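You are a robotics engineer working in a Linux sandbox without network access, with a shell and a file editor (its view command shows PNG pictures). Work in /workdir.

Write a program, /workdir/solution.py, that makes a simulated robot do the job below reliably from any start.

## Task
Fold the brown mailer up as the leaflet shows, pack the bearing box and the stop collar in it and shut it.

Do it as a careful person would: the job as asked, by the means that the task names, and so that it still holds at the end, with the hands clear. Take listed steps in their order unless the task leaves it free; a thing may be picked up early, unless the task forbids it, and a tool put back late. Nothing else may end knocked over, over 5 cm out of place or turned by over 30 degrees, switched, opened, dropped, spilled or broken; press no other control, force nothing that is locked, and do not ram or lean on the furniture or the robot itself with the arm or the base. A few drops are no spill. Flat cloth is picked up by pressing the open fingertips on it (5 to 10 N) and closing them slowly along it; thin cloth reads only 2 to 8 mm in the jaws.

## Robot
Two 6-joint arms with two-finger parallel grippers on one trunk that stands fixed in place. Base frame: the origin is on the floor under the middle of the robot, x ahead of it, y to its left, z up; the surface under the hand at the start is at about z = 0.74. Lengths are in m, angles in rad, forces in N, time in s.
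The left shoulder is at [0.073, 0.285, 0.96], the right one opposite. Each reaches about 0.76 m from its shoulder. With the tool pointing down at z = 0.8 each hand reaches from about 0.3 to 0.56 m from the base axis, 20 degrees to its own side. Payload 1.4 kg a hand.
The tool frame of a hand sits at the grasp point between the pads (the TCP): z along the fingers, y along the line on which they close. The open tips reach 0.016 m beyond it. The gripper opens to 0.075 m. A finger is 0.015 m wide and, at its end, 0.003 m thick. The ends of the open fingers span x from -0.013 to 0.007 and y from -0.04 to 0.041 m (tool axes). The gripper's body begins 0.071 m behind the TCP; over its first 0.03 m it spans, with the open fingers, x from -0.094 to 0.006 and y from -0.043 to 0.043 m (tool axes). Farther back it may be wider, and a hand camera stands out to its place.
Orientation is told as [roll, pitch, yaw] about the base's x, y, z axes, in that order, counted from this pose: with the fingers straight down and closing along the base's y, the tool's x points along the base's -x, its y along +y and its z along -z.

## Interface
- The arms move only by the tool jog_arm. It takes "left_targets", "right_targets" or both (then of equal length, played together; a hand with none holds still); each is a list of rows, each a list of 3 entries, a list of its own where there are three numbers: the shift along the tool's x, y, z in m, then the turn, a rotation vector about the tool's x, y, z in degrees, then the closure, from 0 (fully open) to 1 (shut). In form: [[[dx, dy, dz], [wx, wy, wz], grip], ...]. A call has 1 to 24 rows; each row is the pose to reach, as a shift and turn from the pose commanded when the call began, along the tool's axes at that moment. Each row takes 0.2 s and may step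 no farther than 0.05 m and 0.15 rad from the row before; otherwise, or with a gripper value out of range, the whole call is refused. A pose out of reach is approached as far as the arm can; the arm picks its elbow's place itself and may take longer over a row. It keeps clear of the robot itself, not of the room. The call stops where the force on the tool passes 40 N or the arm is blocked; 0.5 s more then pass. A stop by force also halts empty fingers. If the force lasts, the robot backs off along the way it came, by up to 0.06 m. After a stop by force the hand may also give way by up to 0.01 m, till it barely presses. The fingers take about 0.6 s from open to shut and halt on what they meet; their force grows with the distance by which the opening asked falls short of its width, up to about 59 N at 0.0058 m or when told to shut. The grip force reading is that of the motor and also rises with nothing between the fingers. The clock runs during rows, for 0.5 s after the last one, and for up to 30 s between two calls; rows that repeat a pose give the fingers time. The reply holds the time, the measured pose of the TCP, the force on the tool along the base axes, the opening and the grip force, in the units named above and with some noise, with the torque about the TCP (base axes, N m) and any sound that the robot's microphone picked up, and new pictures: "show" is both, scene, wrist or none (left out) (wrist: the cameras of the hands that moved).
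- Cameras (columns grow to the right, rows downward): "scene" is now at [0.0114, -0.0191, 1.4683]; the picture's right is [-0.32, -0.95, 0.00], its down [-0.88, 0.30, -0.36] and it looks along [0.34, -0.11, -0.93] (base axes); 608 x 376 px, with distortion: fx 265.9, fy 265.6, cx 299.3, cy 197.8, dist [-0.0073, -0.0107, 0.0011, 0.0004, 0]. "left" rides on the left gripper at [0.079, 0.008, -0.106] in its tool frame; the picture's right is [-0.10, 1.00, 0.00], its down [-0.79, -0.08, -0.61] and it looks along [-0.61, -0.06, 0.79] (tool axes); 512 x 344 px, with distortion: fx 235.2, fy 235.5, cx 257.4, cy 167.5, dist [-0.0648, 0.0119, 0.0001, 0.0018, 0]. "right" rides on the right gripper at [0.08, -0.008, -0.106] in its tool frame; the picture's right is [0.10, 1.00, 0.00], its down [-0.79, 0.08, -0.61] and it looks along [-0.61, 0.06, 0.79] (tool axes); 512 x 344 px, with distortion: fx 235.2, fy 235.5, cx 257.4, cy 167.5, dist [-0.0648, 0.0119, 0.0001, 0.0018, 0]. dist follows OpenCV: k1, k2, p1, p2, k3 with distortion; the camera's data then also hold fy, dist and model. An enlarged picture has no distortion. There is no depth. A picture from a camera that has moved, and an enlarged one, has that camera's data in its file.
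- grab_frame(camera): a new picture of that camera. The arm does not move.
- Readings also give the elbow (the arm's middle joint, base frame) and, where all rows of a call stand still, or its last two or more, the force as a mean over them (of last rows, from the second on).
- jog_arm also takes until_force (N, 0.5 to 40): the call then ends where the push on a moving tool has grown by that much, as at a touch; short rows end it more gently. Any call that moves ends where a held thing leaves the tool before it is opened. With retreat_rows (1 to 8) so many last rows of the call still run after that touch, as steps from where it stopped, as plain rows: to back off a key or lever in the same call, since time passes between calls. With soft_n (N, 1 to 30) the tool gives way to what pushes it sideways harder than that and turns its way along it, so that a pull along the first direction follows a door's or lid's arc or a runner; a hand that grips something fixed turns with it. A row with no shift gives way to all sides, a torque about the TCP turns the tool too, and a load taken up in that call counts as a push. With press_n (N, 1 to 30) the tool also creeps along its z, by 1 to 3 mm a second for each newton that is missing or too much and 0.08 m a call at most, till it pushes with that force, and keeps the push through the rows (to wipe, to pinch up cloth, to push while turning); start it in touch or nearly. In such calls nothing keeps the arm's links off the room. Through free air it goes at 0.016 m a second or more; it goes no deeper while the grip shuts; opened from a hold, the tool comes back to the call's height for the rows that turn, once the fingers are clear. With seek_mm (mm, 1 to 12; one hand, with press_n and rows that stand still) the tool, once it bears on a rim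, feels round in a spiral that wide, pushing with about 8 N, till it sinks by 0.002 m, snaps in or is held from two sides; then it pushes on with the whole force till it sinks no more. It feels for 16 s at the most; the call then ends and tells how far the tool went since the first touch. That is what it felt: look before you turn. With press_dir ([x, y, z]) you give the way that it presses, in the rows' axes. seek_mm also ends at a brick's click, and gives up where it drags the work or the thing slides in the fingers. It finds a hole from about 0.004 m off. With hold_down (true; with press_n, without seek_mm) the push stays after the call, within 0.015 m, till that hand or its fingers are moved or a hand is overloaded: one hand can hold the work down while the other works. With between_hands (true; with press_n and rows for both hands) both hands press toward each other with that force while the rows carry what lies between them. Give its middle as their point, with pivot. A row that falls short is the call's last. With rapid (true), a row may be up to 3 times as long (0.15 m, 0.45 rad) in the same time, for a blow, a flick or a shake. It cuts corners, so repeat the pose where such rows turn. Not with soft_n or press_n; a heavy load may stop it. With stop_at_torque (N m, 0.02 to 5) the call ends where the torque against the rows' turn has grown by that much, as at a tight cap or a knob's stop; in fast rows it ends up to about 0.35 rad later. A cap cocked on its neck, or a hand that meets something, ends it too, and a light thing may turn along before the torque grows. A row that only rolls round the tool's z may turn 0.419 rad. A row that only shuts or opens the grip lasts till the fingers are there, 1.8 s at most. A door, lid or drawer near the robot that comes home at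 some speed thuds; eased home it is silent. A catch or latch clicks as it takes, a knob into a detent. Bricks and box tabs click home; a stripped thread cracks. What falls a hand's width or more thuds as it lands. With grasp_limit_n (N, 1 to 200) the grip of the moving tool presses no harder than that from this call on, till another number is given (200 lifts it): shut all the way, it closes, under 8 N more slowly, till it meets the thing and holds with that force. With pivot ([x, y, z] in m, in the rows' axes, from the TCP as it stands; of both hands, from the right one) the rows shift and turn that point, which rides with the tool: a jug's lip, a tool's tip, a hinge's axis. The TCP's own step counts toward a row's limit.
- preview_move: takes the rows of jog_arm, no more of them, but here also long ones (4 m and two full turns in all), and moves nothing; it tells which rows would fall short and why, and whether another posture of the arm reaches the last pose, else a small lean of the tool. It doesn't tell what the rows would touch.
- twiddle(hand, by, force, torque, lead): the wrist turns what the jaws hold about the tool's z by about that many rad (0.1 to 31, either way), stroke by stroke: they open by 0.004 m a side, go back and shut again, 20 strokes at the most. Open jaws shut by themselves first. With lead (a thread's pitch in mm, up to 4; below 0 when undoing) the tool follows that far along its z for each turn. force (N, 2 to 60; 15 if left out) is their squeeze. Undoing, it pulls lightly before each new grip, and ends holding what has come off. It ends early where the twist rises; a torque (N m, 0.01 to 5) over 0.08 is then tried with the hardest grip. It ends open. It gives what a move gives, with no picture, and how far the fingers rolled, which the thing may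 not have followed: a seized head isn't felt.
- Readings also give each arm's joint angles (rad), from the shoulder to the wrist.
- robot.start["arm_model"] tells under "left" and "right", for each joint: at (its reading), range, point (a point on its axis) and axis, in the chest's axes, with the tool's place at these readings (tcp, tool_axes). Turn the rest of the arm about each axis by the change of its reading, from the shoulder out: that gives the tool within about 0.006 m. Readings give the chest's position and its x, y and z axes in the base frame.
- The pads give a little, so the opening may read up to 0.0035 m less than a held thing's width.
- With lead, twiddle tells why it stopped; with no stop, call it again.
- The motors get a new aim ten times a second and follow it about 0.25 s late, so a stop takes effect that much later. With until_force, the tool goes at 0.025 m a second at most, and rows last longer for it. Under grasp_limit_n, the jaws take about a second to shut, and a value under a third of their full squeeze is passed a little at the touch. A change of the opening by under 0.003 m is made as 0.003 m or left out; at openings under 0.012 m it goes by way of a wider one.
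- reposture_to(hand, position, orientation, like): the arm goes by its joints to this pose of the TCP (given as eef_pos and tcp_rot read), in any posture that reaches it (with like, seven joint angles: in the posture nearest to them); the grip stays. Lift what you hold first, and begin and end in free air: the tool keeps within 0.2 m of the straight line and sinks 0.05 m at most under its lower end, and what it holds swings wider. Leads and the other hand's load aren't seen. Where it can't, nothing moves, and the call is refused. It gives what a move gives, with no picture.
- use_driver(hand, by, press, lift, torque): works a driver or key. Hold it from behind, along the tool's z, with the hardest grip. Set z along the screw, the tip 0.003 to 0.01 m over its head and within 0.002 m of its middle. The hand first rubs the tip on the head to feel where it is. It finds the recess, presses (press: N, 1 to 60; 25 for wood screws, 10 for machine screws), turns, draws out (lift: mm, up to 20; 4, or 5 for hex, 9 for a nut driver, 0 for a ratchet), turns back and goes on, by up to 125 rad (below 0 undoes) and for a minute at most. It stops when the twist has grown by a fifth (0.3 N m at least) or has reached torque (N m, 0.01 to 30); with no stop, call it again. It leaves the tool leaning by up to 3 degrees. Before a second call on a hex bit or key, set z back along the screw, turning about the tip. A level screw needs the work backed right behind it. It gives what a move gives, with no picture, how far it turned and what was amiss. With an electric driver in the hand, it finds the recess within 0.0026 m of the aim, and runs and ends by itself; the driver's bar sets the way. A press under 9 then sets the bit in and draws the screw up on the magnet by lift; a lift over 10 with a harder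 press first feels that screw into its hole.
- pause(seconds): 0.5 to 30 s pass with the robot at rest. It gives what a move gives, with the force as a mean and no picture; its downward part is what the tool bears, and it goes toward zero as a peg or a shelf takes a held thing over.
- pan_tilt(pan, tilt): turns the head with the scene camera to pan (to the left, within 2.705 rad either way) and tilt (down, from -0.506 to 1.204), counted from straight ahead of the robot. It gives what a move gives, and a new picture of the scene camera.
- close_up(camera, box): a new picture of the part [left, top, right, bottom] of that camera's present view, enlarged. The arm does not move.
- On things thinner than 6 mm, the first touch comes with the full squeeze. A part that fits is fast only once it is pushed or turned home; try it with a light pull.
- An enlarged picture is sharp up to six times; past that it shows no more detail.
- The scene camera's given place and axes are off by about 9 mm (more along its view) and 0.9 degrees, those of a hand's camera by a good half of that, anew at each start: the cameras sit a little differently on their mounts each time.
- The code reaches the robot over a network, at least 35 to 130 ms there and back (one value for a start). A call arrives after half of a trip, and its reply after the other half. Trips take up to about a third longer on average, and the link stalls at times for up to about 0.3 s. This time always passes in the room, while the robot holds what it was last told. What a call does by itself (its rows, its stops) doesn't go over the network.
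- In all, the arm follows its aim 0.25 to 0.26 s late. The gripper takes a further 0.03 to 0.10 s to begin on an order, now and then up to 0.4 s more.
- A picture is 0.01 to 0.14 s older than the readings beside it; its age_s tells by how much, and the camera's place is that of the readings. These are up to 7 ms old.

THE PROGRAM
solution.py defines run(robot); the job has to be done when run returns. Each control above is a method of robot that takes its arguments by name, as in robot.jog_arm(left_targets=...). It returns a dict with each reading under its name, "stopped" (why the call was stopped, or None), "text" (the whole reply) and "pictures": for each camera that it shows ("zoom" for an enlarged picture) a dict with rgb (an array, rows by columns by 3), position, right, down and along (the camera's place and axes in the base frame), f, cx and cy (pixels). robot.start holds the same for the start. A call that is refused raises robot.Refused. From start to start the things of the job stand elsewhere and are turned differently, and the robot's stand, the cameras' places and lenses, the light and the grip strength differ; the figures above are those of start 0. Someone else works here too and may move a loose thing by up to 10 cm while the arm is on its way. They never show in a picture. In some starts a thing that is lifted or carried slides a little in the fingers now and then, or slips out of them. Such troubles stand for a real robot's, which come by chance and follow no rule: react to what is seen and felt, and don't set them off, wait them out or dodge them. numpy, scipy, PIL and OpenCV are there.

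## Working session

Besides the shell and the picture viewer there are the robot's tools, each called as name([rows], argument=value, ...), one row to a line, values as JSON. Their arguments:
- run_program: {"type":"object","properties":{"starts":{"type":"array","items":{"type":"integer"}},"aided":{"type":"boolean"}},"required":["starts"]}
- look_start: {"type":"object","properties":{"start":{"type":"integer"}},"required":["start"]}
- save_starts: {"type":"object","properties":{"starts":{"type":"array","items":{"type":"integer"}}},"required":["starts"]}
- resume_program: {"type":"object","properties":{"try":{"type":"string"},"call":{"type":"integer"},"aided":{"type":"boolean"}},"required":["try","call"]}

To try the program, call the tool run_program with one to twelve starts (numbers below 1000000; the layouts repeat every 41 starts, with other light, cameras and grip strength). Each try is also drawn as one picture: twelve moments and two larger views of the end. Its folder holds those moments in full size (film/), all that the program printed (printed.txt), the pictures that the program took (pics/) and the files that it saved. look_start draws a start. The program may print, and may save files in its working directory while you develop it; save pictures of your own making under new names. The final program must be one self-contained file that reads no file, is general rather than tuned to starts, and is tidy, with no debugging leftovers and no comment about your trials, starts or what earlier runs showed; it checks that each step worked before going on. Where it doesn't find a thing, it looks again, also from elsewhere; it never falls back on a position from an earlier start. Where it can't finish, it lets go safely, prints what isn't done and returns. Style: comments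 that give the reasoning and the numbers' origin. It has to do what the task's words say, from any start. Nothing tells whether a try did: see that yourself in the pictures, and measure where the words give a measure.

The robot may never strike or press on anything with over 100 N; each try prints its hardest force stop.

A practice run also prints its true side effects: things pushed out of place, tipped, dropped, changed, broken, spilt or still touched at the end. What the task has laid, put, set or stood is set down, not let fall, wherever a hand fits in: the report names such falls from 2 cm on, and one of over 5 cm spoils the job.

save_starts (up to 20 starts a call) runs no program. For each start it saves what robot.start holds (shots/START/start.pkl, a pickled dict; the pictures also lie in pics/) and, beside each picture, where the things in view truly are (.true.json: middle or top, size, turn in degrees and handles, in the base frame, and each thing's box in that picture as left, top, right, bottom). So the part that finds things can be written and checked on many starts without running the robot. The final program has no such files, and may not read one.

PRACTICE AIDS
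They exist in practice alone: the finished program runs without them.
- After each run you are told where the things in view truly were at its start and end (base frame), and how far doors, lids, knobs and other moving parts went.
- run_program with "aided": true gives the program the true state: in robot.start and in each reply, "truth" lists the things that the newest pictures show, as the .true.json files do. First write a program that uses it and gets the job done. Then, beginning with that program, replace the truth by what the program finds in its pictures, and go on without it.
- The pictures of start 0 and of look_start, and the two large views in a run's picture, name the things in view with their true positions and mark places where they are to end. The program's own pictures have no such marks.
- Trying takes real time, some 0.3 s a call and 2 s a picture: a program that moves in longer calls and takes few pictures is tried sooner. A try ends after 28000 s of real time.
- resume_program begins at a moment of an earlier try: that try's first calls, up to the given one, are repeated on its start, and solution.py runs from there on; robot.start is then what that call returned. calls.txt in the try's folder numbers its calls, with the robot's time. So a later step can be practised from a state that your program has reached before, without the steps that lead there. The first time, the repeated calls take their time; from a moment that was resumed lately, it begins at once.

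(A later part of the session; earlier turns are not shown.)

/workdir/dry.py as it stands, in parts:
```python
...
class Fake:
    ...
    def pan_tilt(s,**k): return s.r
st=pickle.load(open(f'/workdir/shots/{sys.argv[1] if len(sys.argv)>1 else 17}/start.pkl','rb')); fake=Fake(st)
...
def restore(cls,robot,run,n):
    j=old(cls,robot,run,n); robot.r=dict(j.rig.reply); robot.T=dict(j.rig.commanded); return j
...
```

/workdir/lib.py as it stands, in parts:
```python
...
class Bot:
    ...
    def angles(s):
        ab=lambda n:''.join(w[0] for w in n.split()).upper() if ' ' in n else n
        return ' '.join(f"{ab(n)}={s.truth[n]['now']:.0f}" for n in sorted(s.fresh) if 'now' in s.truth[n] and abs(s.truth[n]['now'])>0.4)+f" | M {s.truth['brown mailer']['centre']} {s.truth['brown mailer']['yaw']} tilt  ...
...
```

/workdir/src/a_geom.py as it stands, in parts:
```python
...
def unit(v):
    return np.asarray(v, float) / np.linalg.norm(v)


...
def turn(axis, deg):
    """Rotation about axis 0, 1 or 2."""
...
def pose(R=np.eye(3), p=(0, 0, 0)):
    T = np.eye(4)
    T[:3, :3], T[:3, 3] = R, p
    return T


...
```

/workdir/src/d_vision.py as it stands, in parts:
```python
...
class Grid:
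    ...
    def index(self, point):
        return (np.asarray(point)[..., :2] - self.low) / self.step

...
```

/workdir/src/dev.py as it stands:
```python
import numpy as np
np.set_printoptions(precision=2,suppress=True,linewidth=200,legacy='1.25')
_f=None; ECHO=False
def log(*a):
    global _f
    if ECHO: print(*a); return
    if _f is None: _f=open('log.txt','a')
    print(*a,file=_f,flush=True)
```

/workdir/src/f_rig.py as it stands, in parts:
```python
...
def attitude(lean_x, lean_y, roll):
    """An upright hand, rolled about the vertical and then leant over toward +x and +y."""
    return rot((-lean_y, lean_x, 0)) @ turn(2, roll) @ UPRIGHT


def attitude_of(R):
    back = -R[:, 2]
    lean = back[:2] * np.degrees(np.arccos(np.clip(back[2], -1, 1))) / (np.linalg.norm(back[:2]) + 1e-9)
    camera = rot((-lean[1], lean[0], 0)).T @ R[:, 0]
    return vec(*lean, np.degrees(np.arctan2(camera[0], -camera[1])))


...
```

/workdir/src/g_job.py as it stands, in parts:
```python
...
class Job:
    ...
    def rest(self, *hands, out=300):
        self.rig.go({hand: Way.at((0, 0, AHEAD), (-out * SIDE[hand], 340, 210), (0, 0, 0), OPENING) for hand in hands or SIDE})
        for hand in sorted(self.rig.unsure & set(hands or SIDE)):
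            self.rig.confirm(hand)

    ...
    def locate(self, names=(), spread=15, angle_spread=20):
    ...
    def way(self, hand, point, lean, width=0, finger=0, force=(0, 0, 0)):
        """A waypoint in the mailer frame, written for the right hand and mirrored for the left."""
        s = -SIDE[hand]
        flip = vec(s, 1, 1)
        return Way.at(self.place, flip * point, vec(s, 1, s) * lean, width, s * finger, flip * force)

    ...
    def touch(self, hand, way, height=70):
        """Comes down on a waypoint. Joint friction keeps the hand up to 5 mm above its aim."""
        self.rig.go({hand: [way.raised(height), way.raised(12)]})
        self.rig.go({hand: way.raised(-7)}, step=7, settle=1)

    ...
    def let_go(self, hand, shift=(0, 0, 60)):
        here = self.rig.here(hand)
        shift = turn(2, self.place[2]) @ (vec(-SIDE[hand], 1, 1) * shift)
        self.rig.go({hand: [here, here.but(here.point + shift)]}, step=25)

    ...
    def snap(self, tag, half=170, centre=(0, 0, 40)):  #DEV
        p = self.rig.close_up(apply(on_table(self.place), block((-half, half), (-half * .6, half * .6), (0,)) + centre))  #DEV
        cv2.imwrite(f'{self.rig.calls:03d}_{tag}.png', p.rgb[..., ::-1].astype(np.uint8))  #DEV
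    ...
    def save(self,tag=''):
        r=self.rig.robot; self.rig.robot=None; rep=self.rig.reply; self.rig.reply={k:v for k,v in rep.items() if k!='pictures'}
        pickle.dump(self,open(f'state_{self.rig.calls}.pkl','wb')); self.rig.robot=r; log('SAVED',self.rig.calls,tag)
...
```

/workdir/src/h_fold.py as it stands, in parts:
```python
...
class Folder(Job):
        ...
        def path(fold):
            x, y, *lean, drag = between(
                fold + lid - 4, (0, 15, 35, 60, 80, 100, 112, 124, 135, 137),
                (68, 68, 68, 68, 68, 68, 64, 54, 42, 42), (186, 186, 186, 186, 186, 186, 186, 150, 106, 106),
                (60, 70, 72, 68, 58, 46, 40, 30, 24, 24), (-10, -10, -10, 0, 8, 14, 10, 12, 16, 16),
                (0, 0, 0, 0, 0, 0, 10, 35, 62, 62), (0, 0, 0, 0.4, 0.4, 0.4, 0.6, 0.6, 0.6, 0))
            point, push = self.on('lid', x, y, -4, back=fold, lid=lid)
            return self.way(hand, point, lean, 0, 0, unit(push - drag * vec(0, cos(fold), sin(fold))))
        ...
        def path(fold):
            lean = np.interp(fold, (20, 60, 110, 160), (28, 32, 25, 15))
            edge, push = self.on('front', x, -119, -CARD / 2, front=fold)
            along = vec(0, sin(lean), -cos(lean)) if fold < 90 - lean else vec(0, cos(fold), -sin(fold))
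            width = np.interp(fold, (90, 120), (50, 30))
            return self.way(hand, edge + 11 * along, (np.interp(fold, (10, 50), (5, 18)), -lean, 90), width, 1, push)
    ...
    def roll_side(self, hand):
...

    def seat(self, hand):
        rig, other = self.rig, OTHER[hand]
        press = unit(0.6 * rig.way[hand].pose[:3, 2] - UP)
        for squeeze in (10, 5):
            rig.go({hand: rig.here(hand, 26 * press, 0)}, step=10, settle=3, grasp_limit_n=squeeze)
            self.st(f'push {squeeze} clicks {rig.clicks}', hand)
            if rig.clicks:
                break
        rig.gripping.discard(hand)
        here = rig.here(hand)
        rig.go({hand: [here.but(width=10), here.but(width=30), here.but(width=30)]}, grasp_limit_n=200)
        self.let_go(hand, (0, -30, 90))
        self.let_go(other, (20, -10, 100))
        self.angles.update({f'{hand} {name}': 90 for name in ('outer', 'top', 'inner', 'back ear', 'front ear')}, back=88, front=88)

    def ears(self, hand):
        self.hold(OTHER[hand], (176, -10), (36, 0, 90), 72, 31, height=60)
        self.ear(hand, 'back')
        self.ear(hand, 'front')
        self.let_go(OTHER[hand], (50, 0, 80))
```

```bash
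cd /workdir && cat src/a_geom.py src/b_arm.py src/c_mailer.py; cat dry.py; cat chk.py; cat rr vv
```

```text
from dev import log  #DEV
from functools import lru_cache

import cv2
import numpy as np
from scipy.optimize import least_squares
from scipy.spatial.transform import Rotation

TABLE = 740.0                       # height of the bench top in the base frame
SIDE = {'left': 1, 'right': -1}     # sign of each shoulder's y in the base frame
OTHER = {'left': 'right', 'right': 'left'}
UP = np.array([0.0, 0.0, 1.0])


class Failed(Exception):
    """A step did not work out and cannot be repeated with any hope."""


class Missed(Exception):
    """A move went otherwise than planned; the step may be tried again after a look."""


# ---------------------------------------------------------------- geometry

def vec(*v):
    return np.array(v, float)


def unit(v):
    return np.asarray(v, float) / np.linalg.norm(v)


def sin(deg):
    return np.sin(np.radians(deg))


def cos(deg):
    return np.cos(np.radians(deg))


def angle(y, x):
    return np.degrees(np.arctan2(y, x))


def wrap(deg):
    return (deg + 180) % 360 - 180


def turn(axis, deg):
    """Rotation about axis 0, 1 or 2."""
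    i, j = (axis + 1) % 3, (axis + 2) % 3
    R = np.eye(3)
    R[i, i] = R[j, j] = cos(deg)
    R[j, i] = sin(deg)
    R[i, j] = -R[j, i]
    return R


def rot(v):
    return Rotation.from_rotvec(v, degrees=True).as_matrix()


def rotvec(R):
    return Rotation.from_matrix(R).as_rotvec(degrees=True)


def pose(R=np.eye(3), p=(0, 0, 0)):
    T = np.eye(4)
    T[:3, :3], T[:3, 3] = R, p
    return T


def inverse(T):
    return pose(T[:3, :3].T, -T[:3, :3].T @ T[:3, 3])


def apply(T, points):
    """Points taken through a pose, or through each of many poses."""
    points = np.asarray(points, float)
    return points @ np.swapaxes(T[..., :3, :3], -1, -2) + (T[..., None, :3, 3] if points.ndim > 1 else T[..., :3, 3])


def nudge(v):
    """Pose of a small shift v[:3] and turn v[3:6]."""
    return pose(rot(v[3:6]), v[:3])


def as_nudge(T):
    return np.r_[T[:3, 3], rotvec(T[:3, :3])]


def on_table(place):
    """Pose of a thing that lies on the bench at place = (x, y, yaw), or of many."""
    x, y, yaw = np.moveaxis(np.asarray(place, float), -1, 0)
    T = np.tile(pose(p=TABLE * UP), x.shape + (1, 1))
    T[..., 0, 0] = T[..., 1, 1] = cos(yaw)
    T[..., 1, 0], T[..., 0, 1], T[..., 0, 3], T[..., 1, 3] = sin(yaw), -sin(yaw), x, y
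    return T


def block(xs, ys, zs):
    return np.array([(x, y, z) for x in xs for y in ys for z in zs], float)
from a_geom import *  #DEV


# ---------------------------------------------------------------- the arms

# Link lengths and joint ranges are those of robot.start["arm_model"].
JOINT_AXES = (2, 1, 1, 1, 0, 2)
LINKS = np.array([(20, 0, 0), (0, 0, 264), (-60, 0, 245), (0, 0, 74), (0, 0, 0), (44, 0, 166.3)])
JOINT_LOW = vec(-148, -88, 2, -88, -88, -118)
JOINT_HIGH = vec(148, 118, 175, 88, 88, 118)
TOOL_DOWN = np.diag([-1.0, 1.0, -1.0])     # roll, pitch and yaw count from here
OPENING = 75.0
TIP = 16.0                                 # the fingertips lie this far beyond the TCP

# Give of the joints in rad per N m, measured by pressing on the bench: the motors'
# springs, which the readings show, and the gears behind them, which they do not.
MOTOR_GIVE = 1 / vec(80, 80, 80, 10, 10, 10)
GEAR_GIVE = vec(0.0005, 0.0005, 0.002, 0.01, 0.015, 0.02)

# What is calibrated for an arm, with its usual value and spread: six joint zeros,
# shift and tilt of the shoulder, shift and tilt of the hand camera on its mount.
ARM_USUAL = np.r_[np.zeros(6), 0, 0, -4, 0, -1.1, 0, np.zeros(6)]
ARM_SPREAD = vec(1.2, 1.2, 1.7, 2.3, 1.7, 1.5, 9, 4, 5, 0.3, 0.6, 0.3, 4, 4, 4, 0.4, 0.4, 0.4)


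class Arm:
    """Kinematics of one arm, and the link between its readings and its true pose."""

    def __init__(self, name):
        self.name = name
        self.shoulder = vec(60, 300 * SIDE[name], 960)
        self.errors = ARM_USUAL.copy()

    def joints(self, reply):
        """The six real joints out of the seven that are read, the same way round on both arms."""
        j, s = np.degrees(reply[self.name + '_joint angles']), -SIDE[self.name]
        return vec(s * j[0], j[1], j[3], j[4], s * (j[5] - 90), s * j[6])

    def chain(self, q):
        """Tool pose, and a point on each joint's axis with that axis."""
        p, R, points, axes = self.shoulder, np.eye(3), [], []
        for axis, joint, link in zip(JOINT_AXES, q, LINKS):
            points.append(p)
            axes.append(R[:, axis])
            R = R @ turn(axis, joint)
            p = p + R @ link
        return pose(R, p), np.array(points), np.array(axes)

    def solve(self, T):
        """Joint angles for tool poses (one or many), and the degrees left to the nearest limit."""
        R = T[..., :3, :3]
        x, y, z = np.moveaxis(T[..., :3, 3] - R @ LINKS[5] - self.shoulder, -1, 0)
        swing = angle(y, x)
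        c, s = cos(swing)[..., None], sin(swing)[..., None]
        ahead, aside = c * R[..., 0, :] + s * R[..., 1, :], c * R[..., 1, :] - s * R[..., 0, :]
        pitch = angle(ahead[..., 2], R[..., 2, 2]) % 360
        out = np.hypot(x, y) - LINKS[0, 0] - LINKS[3, 2] * sin(pitch)
        up = z - LINKS[3, 2] * cos(pitch)
        a, b = LINKS[1, 2], np.linalg.norm(LINKS[2])
        stretch = (out ** 2 + up ** 2 - a ** 2 - b ** 2) / (2 * a * b)
        bend = np.degrees(np.arccos(np.clip(stretch, -1, 1)))
        lean = angle(out, up) - angle(b * sin(bend), a + b * cos(bend))
        elbow = bend + angle(-LINKS[2, 0], LINKS[2, 2])
        q = np.stack([swing, lean, elbow, wrap(pitch - lean - elbow),
                      np.degrees(np.arcsin(np.clip(-aside[..., 2], -1, 1))), angle(aside[..., 0], aside[..., 1])], -1)
        straight = bend - 15 - 100 * np.maximum(abs(stretch) - 1, 0)    # a straight elbow is a limit too
        return q, np.minimum(np.minimum(q - JOINT_LOW, JOINT_HIGH - q).min(-1), straight)

    def mounting(self, errors):
        return pose(p=self.shoulder) @ nudge(errors[6:12]) @ pose(p=-self.shoulder)

    def torques(self, q, point, force):
        _, points, axes = self.chain(q)
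        return np.cross(axes, point - points) @ force / 1000

    def true_pose(self, q, errors=None, load=None, at=TIP * UP):
        """Where the tool truly is at the readings q, with the force load on its point at."""
        errors = self.errors if errors is None else errors
        if load is not None:
            q = q + np.degrees(GEAR_GIVE * self.torques(q, apply(self.chain(q)[0], at), load))
        return self.mounting(errors) @ self.chain(q + errors[:6])[0]

    def margin(self, T):
        q, left = self.solve(inverse(self.mounting(self.errors)) @ T)
        q = q - self.errors[:6]
        return np.minimum(left, np.minimum(q - JOINT_LOW, JOINT_HIGH - q).min(-1))

    def aim(self, T, point=None, force=None):
        """The pose to command so that the tool truly stands at T and pushes with force at point."""
        q = self.solve(inverse(self.mounting(self.errors)) @ T)[0]
        if force is not None:
            q = q + np.degrees((MOTOR_GIVE + GEAR_GIVE) * self.torques(q, point, force))
        return self.chain(q - self.errors[:6])[0]

    def solids(self, q, width):
        """Hand and links as convex point sets in the base frame, a little oversize."""
        T, points, _ = self.chain(q + self.errors[:6])
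        parts = [apply(T, part) for part in hand_solids(width)]
        for a, b, r in ((1, 2, 55), (2, 3, 50), (3, 4, 42)):
            cube = block((-r, r), (-r, r), (-r, r))
            parts.append(np.vstack([points[a] + cube, points[b] + cube]))
        return [apply(self.mounting(self.errors), part) for part in parts]


def hand_solids(width):
    """Fingers, rail, body and camera in tool axes, measured in pictures of the hand."""
    parts = []
    for s in (1, -1):
        # sections of a finger: height, its back edge and its thickness; the front edge is straight
        cuts = [block((back, 6), (s * width / 2, s * (width / 2 + thick)), (z,))
                for z, back, thick in ((16, -6, 2.5), (0, -21, 5.5), (-14, -32, 7.5), (-50, -62, 26), (-64, -94, 26))]
        parts += [np.vstack(pair) for pair in zip(cuts, cuts[1:])]
    return parts + [block((-94, 6), (-46, 46), (-87, -62)), block((-74, -14), (-30, 30), (-190, -87)),
                    block((-14, 70), (-12, 12), (-133, -113)), block((62, 100), (-25, 25), (-135, -95))]


@lru_cache
def hand_points(width):
    """Corners of the hand's parts and of the wrist, and points between them, for clearance tests."""
    solids = hand_solids(width)
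    parts = [solids[3], *solids[7:], block((-42, 42), (-42, 42), (-42, 42)) - LINKS[5]]
    return np.unique(np.vstack([((part[:, None] + part[None]) / 2).reshape(-1, 3) for part in parts]), axis=0)


SHELF = block((-200, 168), (-450, 450), (895, 922))     # the plate that carries the arms
from b_arm import *  #DEV


# ---------------------------------------------------------------- the mailer

def arc(x, y, radius, start, end, count):
    return [(x + radius * cos(a), y + radius * sin(a)) for a in np.linspace(start, end, count)]


def mirrored(half):
    return half + [(-x, y) for x, y in half[::-1]]


# The die cut, measured in enlarged pictures of the flat blank. The mailer frame has its
# origin under the middle of the base, x to the right, y toward the lid and z up.
CARD = 3.0
WALL_Y = 56.5       # creases of the front and back wall
WALL = 63.0         # height of all walls
EAR_X, EAR = 90.0, 51.0
SIDE_X = 93.3       # crease of an outer side wall
INNER_X, INNER = 163.0, 60.0
LID_Y, WING_X, TUCK_Y = 119.5, 82.0, 229.2


def cut_panels():
    """name: (parent, point on its crease, direction in which it lies from there, outline)"""
    panels = {
        'base': (None, (0, 0), (0, 0), mirrored([(SIDE_X, -WALL_Y), (SIDE_X, WALL_Y)])),
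        'front': ('base', (0, -WALL_Y), (0, -1),
                  mirrored([(EAR_X, -WALL_Y), (EAR_X, -119)] + arc(0, -119, 11, 0, 75, 4))),
        'back': ('base', (0, WALL_Y), (0, 1), mirrored([(EAR_X, WALL_Y), (EAR_X, LID_Y)])),
        'lid': ('back', (0, LID_Y), (0, 1), mirrored([(WING_X, LID_Y), (WING_X, TUCK_Y)])),
        'tuck': ('lid', (0, TUCK_Y), (0, 1), mirrored([(76.5, TUCK_Y)] + arc(56.5, 266, 20, 0, 90, 5)))}
    ear = [(90, 59.5), (137, 59.5), (141, 63), (141, 103), (117, 116.5), (90, 117.5)]
    inner = [(163, 53.5), (223, 50.5), (223, 40), (226, 38), (226, 20), (223, 18)]
    for s, side in ((1, 'right '), (-1, 'left ')):
        for name, parent, x, outline in (
                ('back ear', 'back', EAR_X, ear),
                ('front ear', 'front', EAR_X, [(x, -y) for x, y in ear]),
                ('outer', 'base', SIDE_X, [(93.3, -57.5), (156.3, -57.5), (156.3, 57.5), (93.3, 57.5)]),
                ('top', side + 'outer', SIDE_X + WALL, [(156.3, -57.5), (163, -57.5), (163, 57.5), (156.3, 57.5)]),
                ('inner', side + 'top', INNER_X, inner + [(x, -y) for x, y in inner[::-1]]),
                ('wing', 'lid', WING_X, [(82, 123), (90, 123), (106, 130), (122, 144), (131, 157), (134.5, 168),
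                                         (134.5, 205), (82, 222.5)])):
            panels[side + name] = (parent, (s * x, 0), (s, 0), [(s * x, y) for x, y in outline])
    return panels


PANELS = cut_panels()


def panel_poses(angles):
    """For each panel, the pose that takes its flat outline to the mailer frame.

    The creases lie in the middle of the card, which is z = 0 of the flat outline."""
    poses = {}
    for name, (parent, crease, way, _) in PANELS.items():
        if parent is None:
            poses[name] = pose(p=CARD / 2 * UP)
            continue
        fold, crease = angles.get(name, 0), vec(*crease, 0)
        R = turn(1, -fold * way[0]) if way[0] else turn(0, fold * way[1])
        poses[name] = poses[parent] @ pose(R, crease - R @ crease)
    return poses


def edge_samples(outline, step=7):
    """Points along an outline, with the outward normal at each."""
    corners = np.array(outline, float)
    following = np.roll(corners, -1, 0)
    hand = np.sign(np.sum(corners[:, 0] * following[:, 1] - corners[:, 1] * following[:, 0]))
    points, normals = [], []
    for a, b in zip(corners, following):
        count = int(round(np.linalg.norm(b - a) / step))
        along = unit(b - a)
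        points += [(*(a + (b - a) * (i + 0.5) / count), 0) for i in range(count)]
        normals += [(hand * along[1], -hand * along[0], 0)] * count
    return np.array(points), np.array(normals)


def dense_outline(outline, step=25):
    """The outline in short pieces, which stay straight enough under a lens's distortion."""
    corners = [vec(x, y, 0) for x, y in outline]
    return np.vstack([np.linspace(a, b, int(np.linalg.norm(b - a) / step) + 1, endpoint=False)
                      for a, b in zip(corners, corners[1:] + corners[:1])])


EDGES = {name: edge_samples(panel[3]) for name, panel in PANELS.items()}
RINGS = {name: dense_outline(panel[3]) for name, panel in PANELS.items()}
#!/usr/bin/env python3
"""dry.py [start]: runs solution.py on a kinematic fake robot (no pictures) to catch errors, REACH and NEAR."""
import sys,os,pickle,runpy; sys.path.insert(0,'/workdir/src'); os.makedirs('/tmp/dry',exist_ok=True)
import dev; dev.ECHO=True
from g_job import *
import g_job,f_rig
class Fake:
    Refused=Exception
    def __init__(s,start): s.start=start; s.r=dict(start); s.arms={h:Arm(h) for h in SIDE}; s.T={h:s.arms[h].chain(s.arms[h].joints(start))[0] for h in SIDE}
    def jog_arm(s,**k):
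        r=dict(s.r,stopped=None,text='',truth=[])
        for h in SIDE:
            rows=k.get(h+'_targets')
            if not rows: continue
            assert len(rows)<=24; prev=np.eye(4)
            for sh,w,g in rows:
                N=nudge(np.r_[1000*np.array(sh),w]); d=as_nudge(inverse(prev)@N); assert np.linalg.norm(d[:3])<=50 and np.linalg.norm(d[3:])<=8.59,d; prev=N
            s.T[h]=s.T[h]@N; q=s.arms[h].solve(s.T[h])[0]; k_=-SIDE[h]
            r[h+'_joint angles']=np.radians([k_*q[0],q[1],0,q[2],q[3],k_*q[4]+90,k_*q[5]]); r[h+'_grip_width']=.075*(1-g) if g<1 else getattr(s,'held',0)
            r[h+'_contact_force']=r[h+'_mean force']=[0,0,0]
        r['t']=s.r['t']+.2*len(rows or k.get('left_targets'))+.7; s.r=r; return r
    def pause(s,**k): return s.r
    reposture_to=pause
    def pan_tilt(s,**k): return s.r
st=pickle.load(open(f'/workdir/shots/{sys.argv[1] if len(sys.argv)>1 else 17}/start.pkl','rb')); fake=Fake(st)
old=Job.restore.__func__
def restore(cls,robot,run,n):
    j=old(cls,robot,run,n); robot.r=dict(j.rig.reply); robot.T=dict(j.rig.commanded); return j
Job.restore=classmethod(restore)
for n in ('cop','snap','peek','st','save','locate'): setattr(Job,n,lambda *a,**k:None)
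Job.dry=True; Fake.held=0.07; Rig.tool=lambda s,h:s.way[h].pose
from chk import motor,FILL,handpts,cKDTree,ab
oldcheck=Rig.check; JOB=[]
def check(rig,rows):
    oldcheck(rig,rows); j=JOB[0] if JOB else None
    if j is None or j.angles.get('back',0)<30 or os.environ.get('NOLID'): return
    F=on_table(j.place); PP=panel_poses(j.angles); P=np.vstack([apply(F@PP[n],FILL[n][::5]) for n in ('lid','tuck','left wing','right wing')]); tree=cKDTree(P); out={}
    for r in rows:
        for h,w in r.items():
            if w.force.any() and np.linalg.norm(tree.query(w.point)[0])<50: continue
            H=apply(w.pose,handpts(int(round(w.width/5)*5))); H=H[np.linalg.norm(H-w.point,axis=1)>40]
            for k,v in (('hand '+h,tree.query(H[::2],distance_upper_bound=40)[0].min()),('motor '+h,tree.query(motor(j,h,w))[0].min()-36)): out[k]=min(out.get(k,99),v)
    bad={k:round(v) for k,v in out.items() if v<12}
    if bad: print('LID',rig.calls+1,bad,[f.name+':'+str(f.lineno) for f in traceback.extract_stack() if 'src/h_' in f.filename or 'solution' in f.filename][-2:])
import traceback; Rig.check=check; r0=Job.restore.__func__
Job.restore=classmethod(lambda c,*a:(JOB.append(r0(c,*a)),JOB[0])[1])
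os.chdir('/tmp/dry'); runpy.run_path('/workdir/solution.py')['run'](fake); print('dry ok, t=%.0f'%fake.r['t'])
"""offline: clearance of a hand (Way) from the card, table, shelf, joint limits"""
import sys; sys.path.insert(0,'/workdir/src'); sys.path.insert(0,'/workdir')
from plan import *
from h_fold import *
import pickle
def load(run,n,cls=Folder):
    j=pickle.load(open(f'/workdir/runs/{run}/state_{n}.pkl','rb')); j.__class__=cls; return j
def ab(n): return ''.join(w[0] for w in n.split()).upper() if ' ' in n else n
def motor(j,hand,way):
    a=j.rig.arms[hand]; T,P,ax=a.chain(a.solve(way.pose)[0])
    return np.array([P[4]-t*ax[4] for t in (0,25,50,72)]+[P[3]+t*ax[3] for t in (-15,15)]+[(P[3]+P[4])/2,P[3]+.15*(P[2]-P[3])])
def clear(j,hand,way,A,t0=12,skip=(),other=None,top=3):
    F=inverse(on_table(j.place)); H=apply(F@way.pose,handpts(int(round(way.width)))); tip=apply(F,way.point)
    t=np.linalg.norm(H-tip,axis=1); out=[]; tree=cKDTree(H[t>t0]); tt=t[t>t0]
    for n,T in panel_poses(A).items():
        if n in skip: continue
        d,i=tree.query(apply(T,FILL[n][::2]),distance_upper_bound=40); k=d.argmin()
        if np.isfinite(d[k]): out.append((d[k]-1.5,f'{ab(n)}={d[k]-1.5:.0f}@{tt[i[k]]:.0f}'))
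    M=apply(F,motor(j,hand,way)); mm=min((np.linalg.norm(apply(T,FILL[n][::9])[:,None]-M,axis=-1).min()-36,n) for n,T in panel_poses(A).items())
    if mm[0]<40: out.append((mm[0],f'm:{ab(mm[1])}={mm[0]:.0f}'))
    W=apply(way.pose,handpts(int(round(way.width))))
    sh=np.linalg.norm(np.maximum(np.maximum(SHELF.min(0)-W,W-SHELF.max(0)),0),axis=1).min()
    s=' '.join(o[1] for o in sorted(out)[:top])+f' | tab={H[t>50,2].min():.0f} ik={j.rig.arms[hand].margin(way.pose):.0f}'+(f' shelf={sh:.0f}' if sh<40 else '')
    if other is not None:
        s+=f' hands={cKDTree(apply(other.pose,handpts(int(round(other.width))))).query(W)[0].min():.0f}'
    return f'{tip.round().astype(int)} {attitude_of(F[:3,:3]@way.pose[:3,:3]).round().astype(int)} '+s
_T={}
def gap(j,hand,way,As,t0=20,skip=('base',),other=None,detail=False):
    """least clearance of hand, motor from the card in all states As, table, shelf, 3*IK margin"""
    key=repr((As,skip))
    if key not in _T: _T[key]=cKDTree(np.vstack([apply(T,FILL[n][::3]) for A in As for n,T in panel_poses(A).items() if n not in skip]))
    F=inverse(on_table(j.place)); W=apply(way.pose,handpts(int(round(way.width/5)*5))[::2]); H=apply(F,W); t=np.linalg.norm(W-way.point,axis=1)
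    d={'card':_T[key].query(H[t>t0],distance_upper_bound=50)[0].min()-1.5,'motor':_T[key].query(apply(F,motor(j,hand,way)))[0].min()-33,'tab':H[t>50,2].min(),
       'shelf':np.linalg.norm(np.maximum(np.maximum(SHELF.min(0)-W,W-SHELF.max(0)),0),axis=1).min()-10,'ik':3*j.rig.arms[hand].margin(way.pose)}
    if other is not None: d['hands']=other.query(W,distance_upper_bound=60)[0].min()-10
    return {k:round(min(v,99)) for k,v in d.items()} if detail else min(d.values())
def body(j,hand,ways):
    return cKDTree(np.vstack([apply(w.pose,handpts(int(round(w.width/5)*5))[::2]) for w in ways]))
#!/bin/bash
# rr [nlines] [nruns]: log of the newest run(s)
for d in $(ls -dt /workdir/runs/*/ | head -${2:-1} | sort); do echo $d; tr -s ' ' < $d/log.txt | sed 's/\[ /[/g; s/ \]/]/g; s/\. / /g; s/\.\]/]/g' | sed -E 's/ [A-Za-z]+=-?[012]\b//g' | grep -v -E "${X:-^NOTHING}" | grep -E "${Y:-.}" | tail -${1:-60} | cut -c1-${W:-220}; done; date +%d.%H:%M
#!/bin/bash
d=$(ls -dt /workdir/runs/*/ | head -1); G=0.6 /workdir/mont.py ${1:-3} ${2:-0.7} $d/[0-9]*${3}.png
```

View /workdir/start0/pics/000_scene.png

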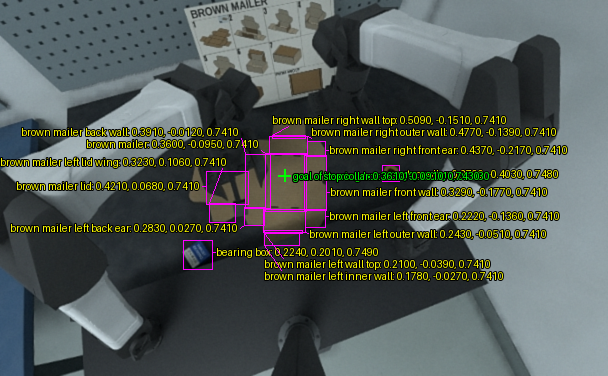

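```bash
cd /workdir && python3 - <<'E'
s=open('src/h_fold.py').read()
a=s.index("    def seat(self, hand):"); b=s.index("    def ears(self, hand):")
s=s[:a]+'''    def seat(self, hand):
        rig = self.rig

        def across(z):
            return self.way(hand, (90, -16, z), attitude_of(turn(0, 22) @ attitude(0, 0, 0)), 14)
        rig.gripping.discard(hand)
        rig.go({hand: across(10)}, settle=3)
        rig.go({hand: across(22)}, settle=1, step=10)
        rig.gripping.add(hand)
        rig.go({hand: across(22)}, settle=5, grasp_limit_n=6)
        press = unit(0.6 * rig.way[hand].pose[:3, 2] - UP)
        for force in (8, 14, 20, 26):
            if rig.clicks >= 2:
                break
            rig.go({hand: rig.here(hand, force * press, 0)}, step=6, settle=2)
            self.st(f'push {force} clicks {rig.clicks}', hand)
        self.leave_side(hand)

    def leave_side(self, hand):
        rig, other = self.rig, OTHER[hand]
        here = rig.here(hand)
        rig.go({hand: here}, step=6)
        rig.gripping.discard(hand)
        rig.go({hand: here.but(width=30)}, settle=2, grasp_limit_n=200)
        self.let_go(hand, (0, -30, 90))
        self.let_go(other, (20, -10, 100))
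        self.angles.update({f'{hand} {name}': 90 for name in ('outer', 'top', 'inner', 'back ear', 'front ear')}, back=88, front=88)

'''+s[b:]
open('src/h_fold.py','w').write(s)
E
cat > solution.py <<'E'
import sys; sys.path.insert(0,'/workdir/src')
from h_fold import *
def run(robot):
    j=Folder.restore(robot,'059_start17',322); rig=j.rig; R,Lh='right','left'
    j.leave_side(Lh); j.rest(); j.locate(['lid']); j.save()
    j.roll_side(R); j.seat(R); j.rest(); j.locate(['lid']); j.snap('walls')
    j.save()
    robot.pan_tilt(pan=2.5,tilt=-0.5)
E
./dry.py
```

```text
LID 326 {'hand right': 9} ['run:5', 'leave_side:222']
dry ok, t=662
```

resume_program(try="059_start17", call=322, aided=true)

```text
start 17: the program ran to its end; ended at 662 s after 52 calls; force stops 0; side effects: none; picture: runs/060_start17/film.png
truly, at the start (base frame, m): brown mailer middle [0.416, -0.052, 0.741], turned -105.0 degrees; bearing box middle [0.534, 0.222, 0.749], turned 45.0 degrees; brown mailer inside top [0.42, -0.053, 0.743], turned -105.0 degrees; stop collar middle [0.528, -0.239, 0.748], turned 26.0 degrees; brown mailer right inner wall middle [0.367, -0.24, 0.742], turned to -0.0 degrees (shut 90.0, open 0.0); brown mailer right wall top middle [0.376, -0.207, 0.742], turned to -0.0 degrees (shut 90.0, open 0.0); brown mailer right outer wall middle [0.385, -0.173, 0.742], turned to 0.0 degrees (shut 90.0, open 0.0); brown mailer right front ear middle [0.303, -0.141, 0.742], turned to 0.0 degrees (shut 90.0, open 0.0); brown mailer left inner wall middle [0.465, 0.136, 0.742], turned to 0.0 degrees (shut 90.0, open 0.0)
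truly, at the end (base frame, m): brown mailer middle [0.432, -0.006, 0.741], turned -93.0 degrees; brown mailer inside top [0.436, -0.006, 0.743], turned -93.0 degrees; stop collar middle [0.423, -0.498, 0.748], turned 27.0 degrees; brown mailer right lid wing middle [0.505, -0.113, 0.857], turned to 18.2 degrees (shut 90.0, open 0.0); brown mailer right wall top middle [0.428, -0.096, 0.805], turned to 76.4 degrees (shut 90.0, open 0.0); brown mailer left wall top middle [0.436, 0.084, 0.805], turned to 80.0 degrees (shut 90.0, open 0.0); brown mailer right front ear middle [0.396, -0.094, 0.772], turned to 89.5 degrees (shut 90.0, open 0.0); brown mailer left front ear middle [0.404, 0.086, 0.772], turned to 89.5 degrees (shut 90.0, open 0.0); brown mailer left lid wing middle [0.521, 0.096, 0.853], turned to 0.0 degrees (shut 90.0, open 0.0); brown mailer right outer wall middle [0.428, -0.099, 0.773], turned to 89.7 degrees (shut 90.0, open 0.0); brown mailer right inner wall middle [0.428, -0.092, 0.775], turned to 102.8 degrees (shut 90.0, open 0.0); brown mailer left outer wall middle [0.436, 0.088, 0.773], turned to 89.6 degrees (shut 90.0, open 0.0); brown mailer left inner wall middle [0.436, 0.08, 0.775], turned to 99.2 degrees (shut 90.0, open 0.0); brown mailer right back ear middle [0.461, -0.097, 0.773], turned to 89.5 degrees (shut 90.0, open 0.0); brown mailer left back ear middle [0.469, 0.083, 0.773], turned to 89.5 degrees (shut 90.0, open 0.0); brown mailer front wall middle [0.375, -0.003, 0.773], turned to 88.2 degrees (shut 90.0, open 0.0)
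truly, parts that move: brown mailer right inner wall turns from 90 (shut) to 0 (open) degrees: -0 at the start, -0 to 110.9 on the way, 102.8 at the end; brown mailer right wall top turns from 90 (shut) to 0 (open) degrees: -0 at the start, -1.8 to 86.4 on the way, 76.4 at the end; brown mailer right outer wall turns from 90 (shut) to 0 (open) degrees: 0 at the start, -0.1 to 90.4 on the way, 89.7 at the end; brown mailer right front ear turns from 90 (shut) to 0 (open) degrees: 0 at the start, 0 to 90 on the way, 89.5 at the end; brown mailer left inner wall turns from 90 (shut) to 0 (open) degrees: 0 at the start, 0 to 110.5 on the way, 99.2 at the end; brown mailer left front ear turns from 90 (shut) to 0 (open) degrees: 89.5 at the start, 89.5 to 89.6 on the way, 89.5 at the end; brown mailer left outer wall turns from 90 (shut) to 0 (open) degrees: 90 at the start, 89.6 to 90 on the way, 89.6 at the end; brown mailer left wall top turns from 90 (shut) to 0 (open) degrees: 69.6 at the start, 69.4 to 80.5 on the way, 80 at the end
```

```bash
cd /workdir && ./rr 200 | awk '/bend/{l=$0; next} {if(l!=""){print l; l=""}; print}' | cut -c1-200; ./vv 1 1.3
```

```text
/workdir/runs/060_start17/
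locate [435.6 -2.4 -92.1 -22.9] moved [0.5 0.5 0.1] 218 0.91 | FW=88 LFE=90 LIW=99 LOW=90 LWT=80 lid=-25 RBE=77 RFE=80 RLW=18 M[431, -3, 741] -93.0
SAVED 328 
330 touch cop -30 F [0.1 -0.5 -7.7] tips [165 -28.2 4.4] [230 -28.1 1.3] w65.0 g 0.0 | BW=88 FW=88 LFE=90 LIW=99 LOW=90 LWT=80 lid=-25 RBE=77 RFE=80 RLW=18 M[431, -3, 741] -93.0
331 down cop -11 F [-7.8 3.8 -24.8] tips [165.7 -25.4 4.6] [230.4 -25.6 1.9] w64.7 g 0.0 | BW=88 FW=88 LFE=90 LIW=99 LOW=90 LWT=80 lid=-26 RBE=77 RFE=80 RLW=18 M[431, -3, 742] -93.0
332 down cop 3 F [-8 1.9 -25.1] tips [166.3 -25 4.3] [230.9 -25.1 2.1] w64.7 g 0.0 | BW=88 FW=88 LFE=90 LIW=99 LOW=90 LWT=80 lid=-26 RBE=77 RFE=80 RLW=18 M[431, -3, 742] -93.0
333 closed cop 8 F [-7.8 1.3 -24.3] tips [167.3 -23.9 4.3] [230 -24.1 2.2] w62.8 g 6.1 | BW=88 FW=88 LFE=90 LIW=99 LOW=90 LWT=80 lid=-26 RBE=77 RFE=80 RLW=18 M[431, -4, 742] -93.0
334 tilted cop 41 F [-4.3 -12.3 -20.9] tips [166.8 -27.5 7.8] [219.1 -27 36.5] w59.7 g 10.9 | BW=88 FW=88 LFE=90 LIW=99 LOW=90 LWT=80 lid=-26 RBE=77 RFE=80 RIW=29 RLW=18 M[431, -4, 742] -93.0
340 608s hold l [-30.7 11.8 6] e[4 2 1] F[-2.9 -0 21.1] w0.0 | BW=88 FW=88 LFE=90 LIW=99 LOW=90 LWT=80 lid=-26 RBE=77 RFE=80 RIW=7 RLW=18 M[432, -5, 741] -93.0
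341 610s under r [221.8 -4.3 1.1] e[11 4 -1] F[4.8 1 2.3] w0.0 | BW=88 FW=88 LFE=90 LIW=99 LOW=90 LWT=80 lid=-26 RBE=77 RFE=80 RIW=8 RLW=18 M[432, -5, 741] -93.0
357 631s bend 125 f3.2 r [60.7 -17.8 51] e[4 2 5] F[-0.8 -0.6 3.9] w40.8 | BW=88 FW=88 LFE=90 LIW=99 LOW=90 LWT=80 lid=-26 RBE=89 RFE=89 RIW=66 RLW=18 ROW=83 RWT=61 M[432, -5, 741] -93.0
358 633s low r [73.4 -17.2 9.8] e[5 -1 1] F[0.6 -0.9 0.4] w30.9 | BW=88 FW=88 LFE=90 LIW=99 LOW=90 LWT=80 lid=-26 RBE=89 RFE=89 RIW=79 RLW=18 ROW=89 RWT=86 M[432, -5, 741] -93.0
359 635s shut 30 r [85.3 -15.9 11] e[1 0 1] F[-0.4 0.7 1.1] w8.5 | BW=88 FW=88 LFE=90 LIW=99 LOW=90 LWT=80 lid=-26 RBE=90 RFE=90 RIW=111 RLW=18 ROW=90 RWT=69 M[432, -6, 741] -93.0
363 642s push 8 clicks 0 r [91.8 -17 17.2] e[2 -0 -1] F[0.4 -2 6.7] w9.4 | BW=88 FW=88 LFE=90 LIW=99 LOW=90 LWT=80 lid=-26 RBE=90 RFE=90 RIW=108 RLW=18 ROW=90 RWT=72 M[432, -6, 741] -93.0
364 644s push 14 clicks 0 r [91.9 -15.2 11.5] e[0 2 -6] F[-0.9 -0.7 8.1] w9.4 | BW=88 FW=88 LFE=90 LIW=99 LOW=90 LWT=80 lid=-26 RBE=90 RFE=90 RIW=103 RLW=18 ROW=90 RWT=77 M[432, -6, 741] -93.0
365 645s push 20 clicks 0 r [92 -14.5 5.2] e[0 1 -6] F[-0.5 -1.8 15] w9.4 | BW=88 FW=88 LFE=90 LIW=99 LOW=90 LWT=80 lid=-26 RBE=90 RFE=90 RIW=102 RLW=18 ROW=90 RWT=79 M[432, -6, 741] -93.0
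366 647s push 26 clicks 0 r [91.5 -13.3 6.4] e[-1 1 1] F[0.3 -3.5 26] w9.4 | BW=88 FW=88 LFE=90 LIW=99 LOW=90 LWT=80 lid=-26 RBE=90 RFE=90 RIW=102 RLW=18 ROW=90 RWT=79 M[432, -6, 741] -93.0
locate [436.3 -5.1 -91.9 -23] moved [0.7 -2.7 0.3] 194 0.9 | FW=88 LFE=90 LIW=99 LOW=90 LWT=80 lid=-26 RBE=90 RFE=90 RIW=103 RLW=18 ROW=90 RWT=76 M[432, -6, 741] -93.0
SAVED 373 
28.06:15
```

View /workdir/v/m.png

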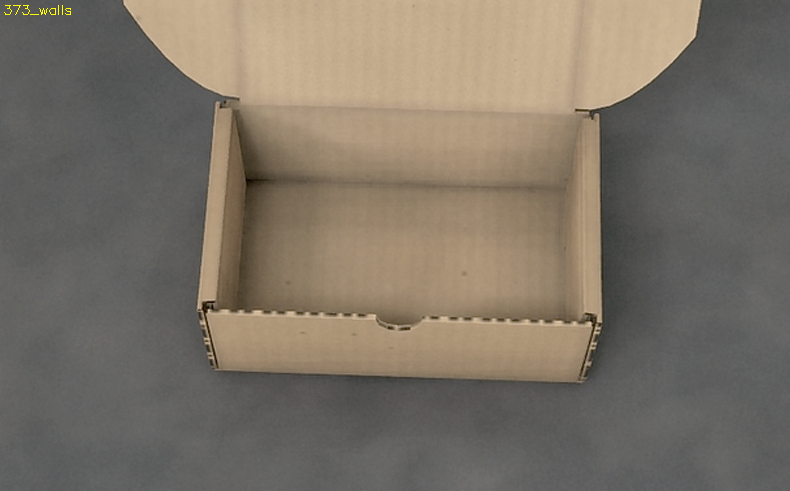

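```bash
cd /workdir && cat > solution.py <<'E'
import sys; sys.path.insert(0,'/workdir/src')
from h_fold import *
def run(robot):
    j=Folder.restore(robot,'060_start17',373); rig=j.rig; R,Lh='right','left'
    for hand in (R,Lh):
        way=j.way(hand,(89,-8,67),(0,-8,90),0)
        j.touch(hand,way,50); j.st('on',hand)
        for f in (12,20,28):
            rig.go({hand:rig.here(hand,-f*UP)},step=10,settle=1); j.st(f'press {f} c{rig.clicks}',hand)
        j.let_go(hand); j.st('off',hand); j.rest(hand)
    j.locate(['lid']); j.snap('walls')
    j.save()
    robot.pan_tilt(pan=2.5,tilt=-0.5)
E
./dry.py
```

```text
dry ok, t=689
```

resume_program(try="060_start17", call=373, aided=true)

```text
start 17: the program ran to its end; ended at 692 s after 17 calls; force stops 0; side effects: none; picture: runs/061_start17/film.png
truly, at the start (base frame, m): brown mailer middle [0.416, -0.052, 0.741], turned -105.0 degrees; bearing box middle [0.534, 0.222, 0.749], turned 45.0 degrees; brown mailer inside top [0.42, -0.053, 0.743], turned -105.0 degrees; stop collar middle [0.528, -0.239, 0.748], turned 26.0 degrees; brown mailer right inner wall middle [0.367, -0.24, 0.742], turned to -0.0 degrees (shut 90.0, open 0.0); brown mailer right wall top middle [0.376, -0.207, 0.742], turned to -0.0 degrees (shut 90.0, open 0.0); brown mailer right outer wall middle [0.385, -0.173, 0.742], turned to 0.0 degrees (shut 90.0, open 0.0); brown mailer right front ear middle [0.303, -0.141, 0.742], turned to 0.0 degrees (shut 90.0, open 0.0); brown mailer left inner wall middle [0.465, 0.136, 0.742], turned to 0.0 degrees (shut 90.0, open 0.0)
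truly, at the end (base frame, m): brown mailer middle [0.432, -0.006, 0.741], turned -92.0 degrees; brown mailer inside top [0.436, -0.006, 0.743], turned -92.0 degrees; stop collar middle [0.423, -0.498, 0.748], turned 27.0 degrees; brown mailer right lid wing middle [0.503, -0.113, 0.857], turned to 18.2 degrees (shut 90.0, open 0.0); brown mailer right wall top middle [0.428, -0.096, 0.805], turned to 87.1 degrees (shut 90.0, open 0.0); brown mailer left wall top middle [0.436, 0.084, 0.805], turned to 87.4 degrees (shut 90.0, open 0.0); brown mailer left lid wing middle [0.519, 0.096, 0.854], turned to 0.0 degrees (shut 90.0, open 0.0); brown mailer left front ear middle [0.404, 0.086, 0.772], turned to 89.5 degrees (shut 90.0, open 0.0); brown mailer right outer wall middle [0.428, -0.099, 0.773], turned to 89.6 degrees (shut 90.0, open 0.0); brown mailer right inner wall middle [0.429, -0.092, 0.774], turned to 92.2 degrees (shut 90.0, open 0.0); brown mailer left outer wall middle [0.436, 0.088, 0.773], turned to 89.6 degrees (shut 90.0, open 0.0); brown mailer left inner wall middle [0.436, 0.08, 0.774], turned to 92.0 degrees (shut 90.0, open 0.0); brown mailer right back ear middle [0.46, -0.097, 0.772], turned to 89.5 degrees (shut 90.0, open 0.0); brown mailer front wall middle [0.375, -0.003, 0.773], turned to 89.4 degrees (shut 90.0, open 0.0); brown mailer lid middle [0.514, -0.009, 0.854], turned to -25.6 degrees (shut 90.0, open 0.0); brown mailer tuck flap middle [0.551, -0.011, 0.928], turned to -1.2 degrees (shut 90.0, open 0.0)
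truly, parts that move: brown mailer right inner wall turns from 90 (shut) to 0 (open) degrees: -0 at the start, -0 to 110.9 on the way, 92.2 at the end; brown mailer right wall top turns from 90 (shut) to 0 (open) degrees: -0 at the start, -1.8 to 88.2 on the way, 87.1 at the end; brown mailer right outer wall turns from 90 (shut) to 0 (open) degrees: 0 at the start, -0.1 to 90.4 on the way, 89.6 at the end; brown mailer right front ear turns from 90 (shut) to 0 (open) degrees: 0 at the start, 0 to 90 on the way, 89.5 at the end; brown mailer left inner wall turns from 90 (shut) to 0 (open) degrees: 0 at the start, 0 to 99.8 on the way, 92 at the end; brown mailer left front ear turns from 90 (shut) to 0 (open) degrees: 89.5 at the start, 89.5 to 89.9 on the way, 89.5 at the end; brown mailer left outer wall turns from 90 (shut) to 0 (open) degrees: 89.8 at the start, 89.6 to 90.4 on the way, 89.6 at the end; brown mailer left wall top turns from 90 (shut) to 0 (open) degrees: 80.5 at the start, 80 to 88.5 on the way, 87.4 at the end
```

```bash
cd /workdir && ./rr 200 | cut -c1-200; ./vv 1 1.3
```

```text
/workdir/runs/061_start17/
375 665s on r [89.3 -5.3 67.8] e[0 3 8] F[0.1 -0.5 1.5] w0.0 | BW=88 FW=88 LFE=90 LIW=99 LOW=90 LWT=80 lid=-26 RBE=90 RFE=90 RIW=101 RLW=18 ROW=90 RWT=78 M[432, -6, 741] -92.0
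 > 376 heard: click, click
376 667s press 12 c2 r [87.8 -3.5 68.4] e[-1 2 1] F[-1.7 0.5 12.5] w0.0 | BW=89 FW=89 LFE=90 LIW=99 LOW=90 LWT=80 lid=-26 RBE=90 RFE=90 RIW=98 RLW=18 ROW=90 RWT=81 M[432, -6, 741] -92.0
377 668s press 20 c2 r [89.3 -4.6 68.2] e[1 -1 -0] F[0.3 -1.2 20.2] w0.0 | BW=89 FW=89 LFE=90 LIW=99 LOW=90 LWT=80 lid=-26 RBE=90 RFE=90 RIW=93 RLW=18 ROW=90 RWT=88 M[432, -6, 741] -92.0
378 670s press 28 c2 r [90.5 -3.2 67.4] e[1 1 -1] F[-0.8 0.6 27.6] w0.0 | BW=89 FW=89 LFE=90 LIW=99 LOW=90 LWT=80 lid=-26 RBE=90 RFE=90 RIW=92 RLW=18 ROW=90 RWT=88 M[432, -6, 742] -92.0
379 672s off r [91.6 -4.7 124] e[1 -1 -3] F[1.1 -0.7 -0.9] w0.0 | BW=89 FW=89 LFE=90 LIW=99 LOW=90 LWT=80 lid=-26 RBE=90 RFE=90 RIW=92 RLW=18 ROW=90 RWT=87 M[432, -6, 741] -92.0
382 679s on l [-88.5 -6.2 66.3] e[0 2 6] F[0.6 -0.5 2.6] w0.0 | BW=89 FW=89 LBE=90 LFE=90 LIW=99 LOW=90 LWT=80 lid=-26 RFE=90 RIW=92 ROW=90 RWT=87 M[432, -6, 741] -92.0
383 681s press 12 c2 l [-87.4 -3.8 67] e[1 2 1] F[0.7 0.3 12.7] w0.0 | BW=89 FW=89 LBE=90 LFE=90 LIW=99 LOW=90 LWT=80 lid=-26 RFE=90 RIW=92 ROW=90 RWT=87 M[432, -6, 741] -92.0
384 682s press 20 c2 l [-87.2 -3.9 66] e[0 -0 -1] F[-0.3 -0 19.3] w0.0 | BW=89 FW=89 LBE=90 LFE=90 LIW=92 LOW=90 LWT=88 lid=-26 RFE=90 RIW=92 ROW=90 RWT=87 M[432, -6, 741] -92.0
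385 684s press 28 c2 l [-87.3 -4.8 64.3] e[-0 -1 -2] F[-0 1 26.5] w0.0 | BW=89 FW=89 LBE=90 LFE=90 LIW=92 LOW=90 LWT=88 lid=-26 RFE=90 RIW=92 ROW=90 RWT=87 M[432, -6, 742] -92.0
386 686s off l [-87.4 -3.8 121.2] e[-0 1 -3] F[0.6 1 -0.4] w0.0 | BW=89 FW=89 LBE=90 LFE=90 LIW=92 LOW=90 LWT=87 lid=-26 RFE=90 RIW=92 ROW=90 RWT=87 M[432, -6, 741] -92.0
locate [436.4 -4.9 -91.9 -20.8] moved [0.2 0.1 0] 197 0.92 | FW=89 LBE=90 LFE=90 LIW=92 LOW=90 LWT=87 lid=-26 RBE=90 RFE=90 RIW=92 RLW=18 ROW=90 RWT=87 M[432, -6, 741] -92.0
SAVED 389 
28.06:19
```

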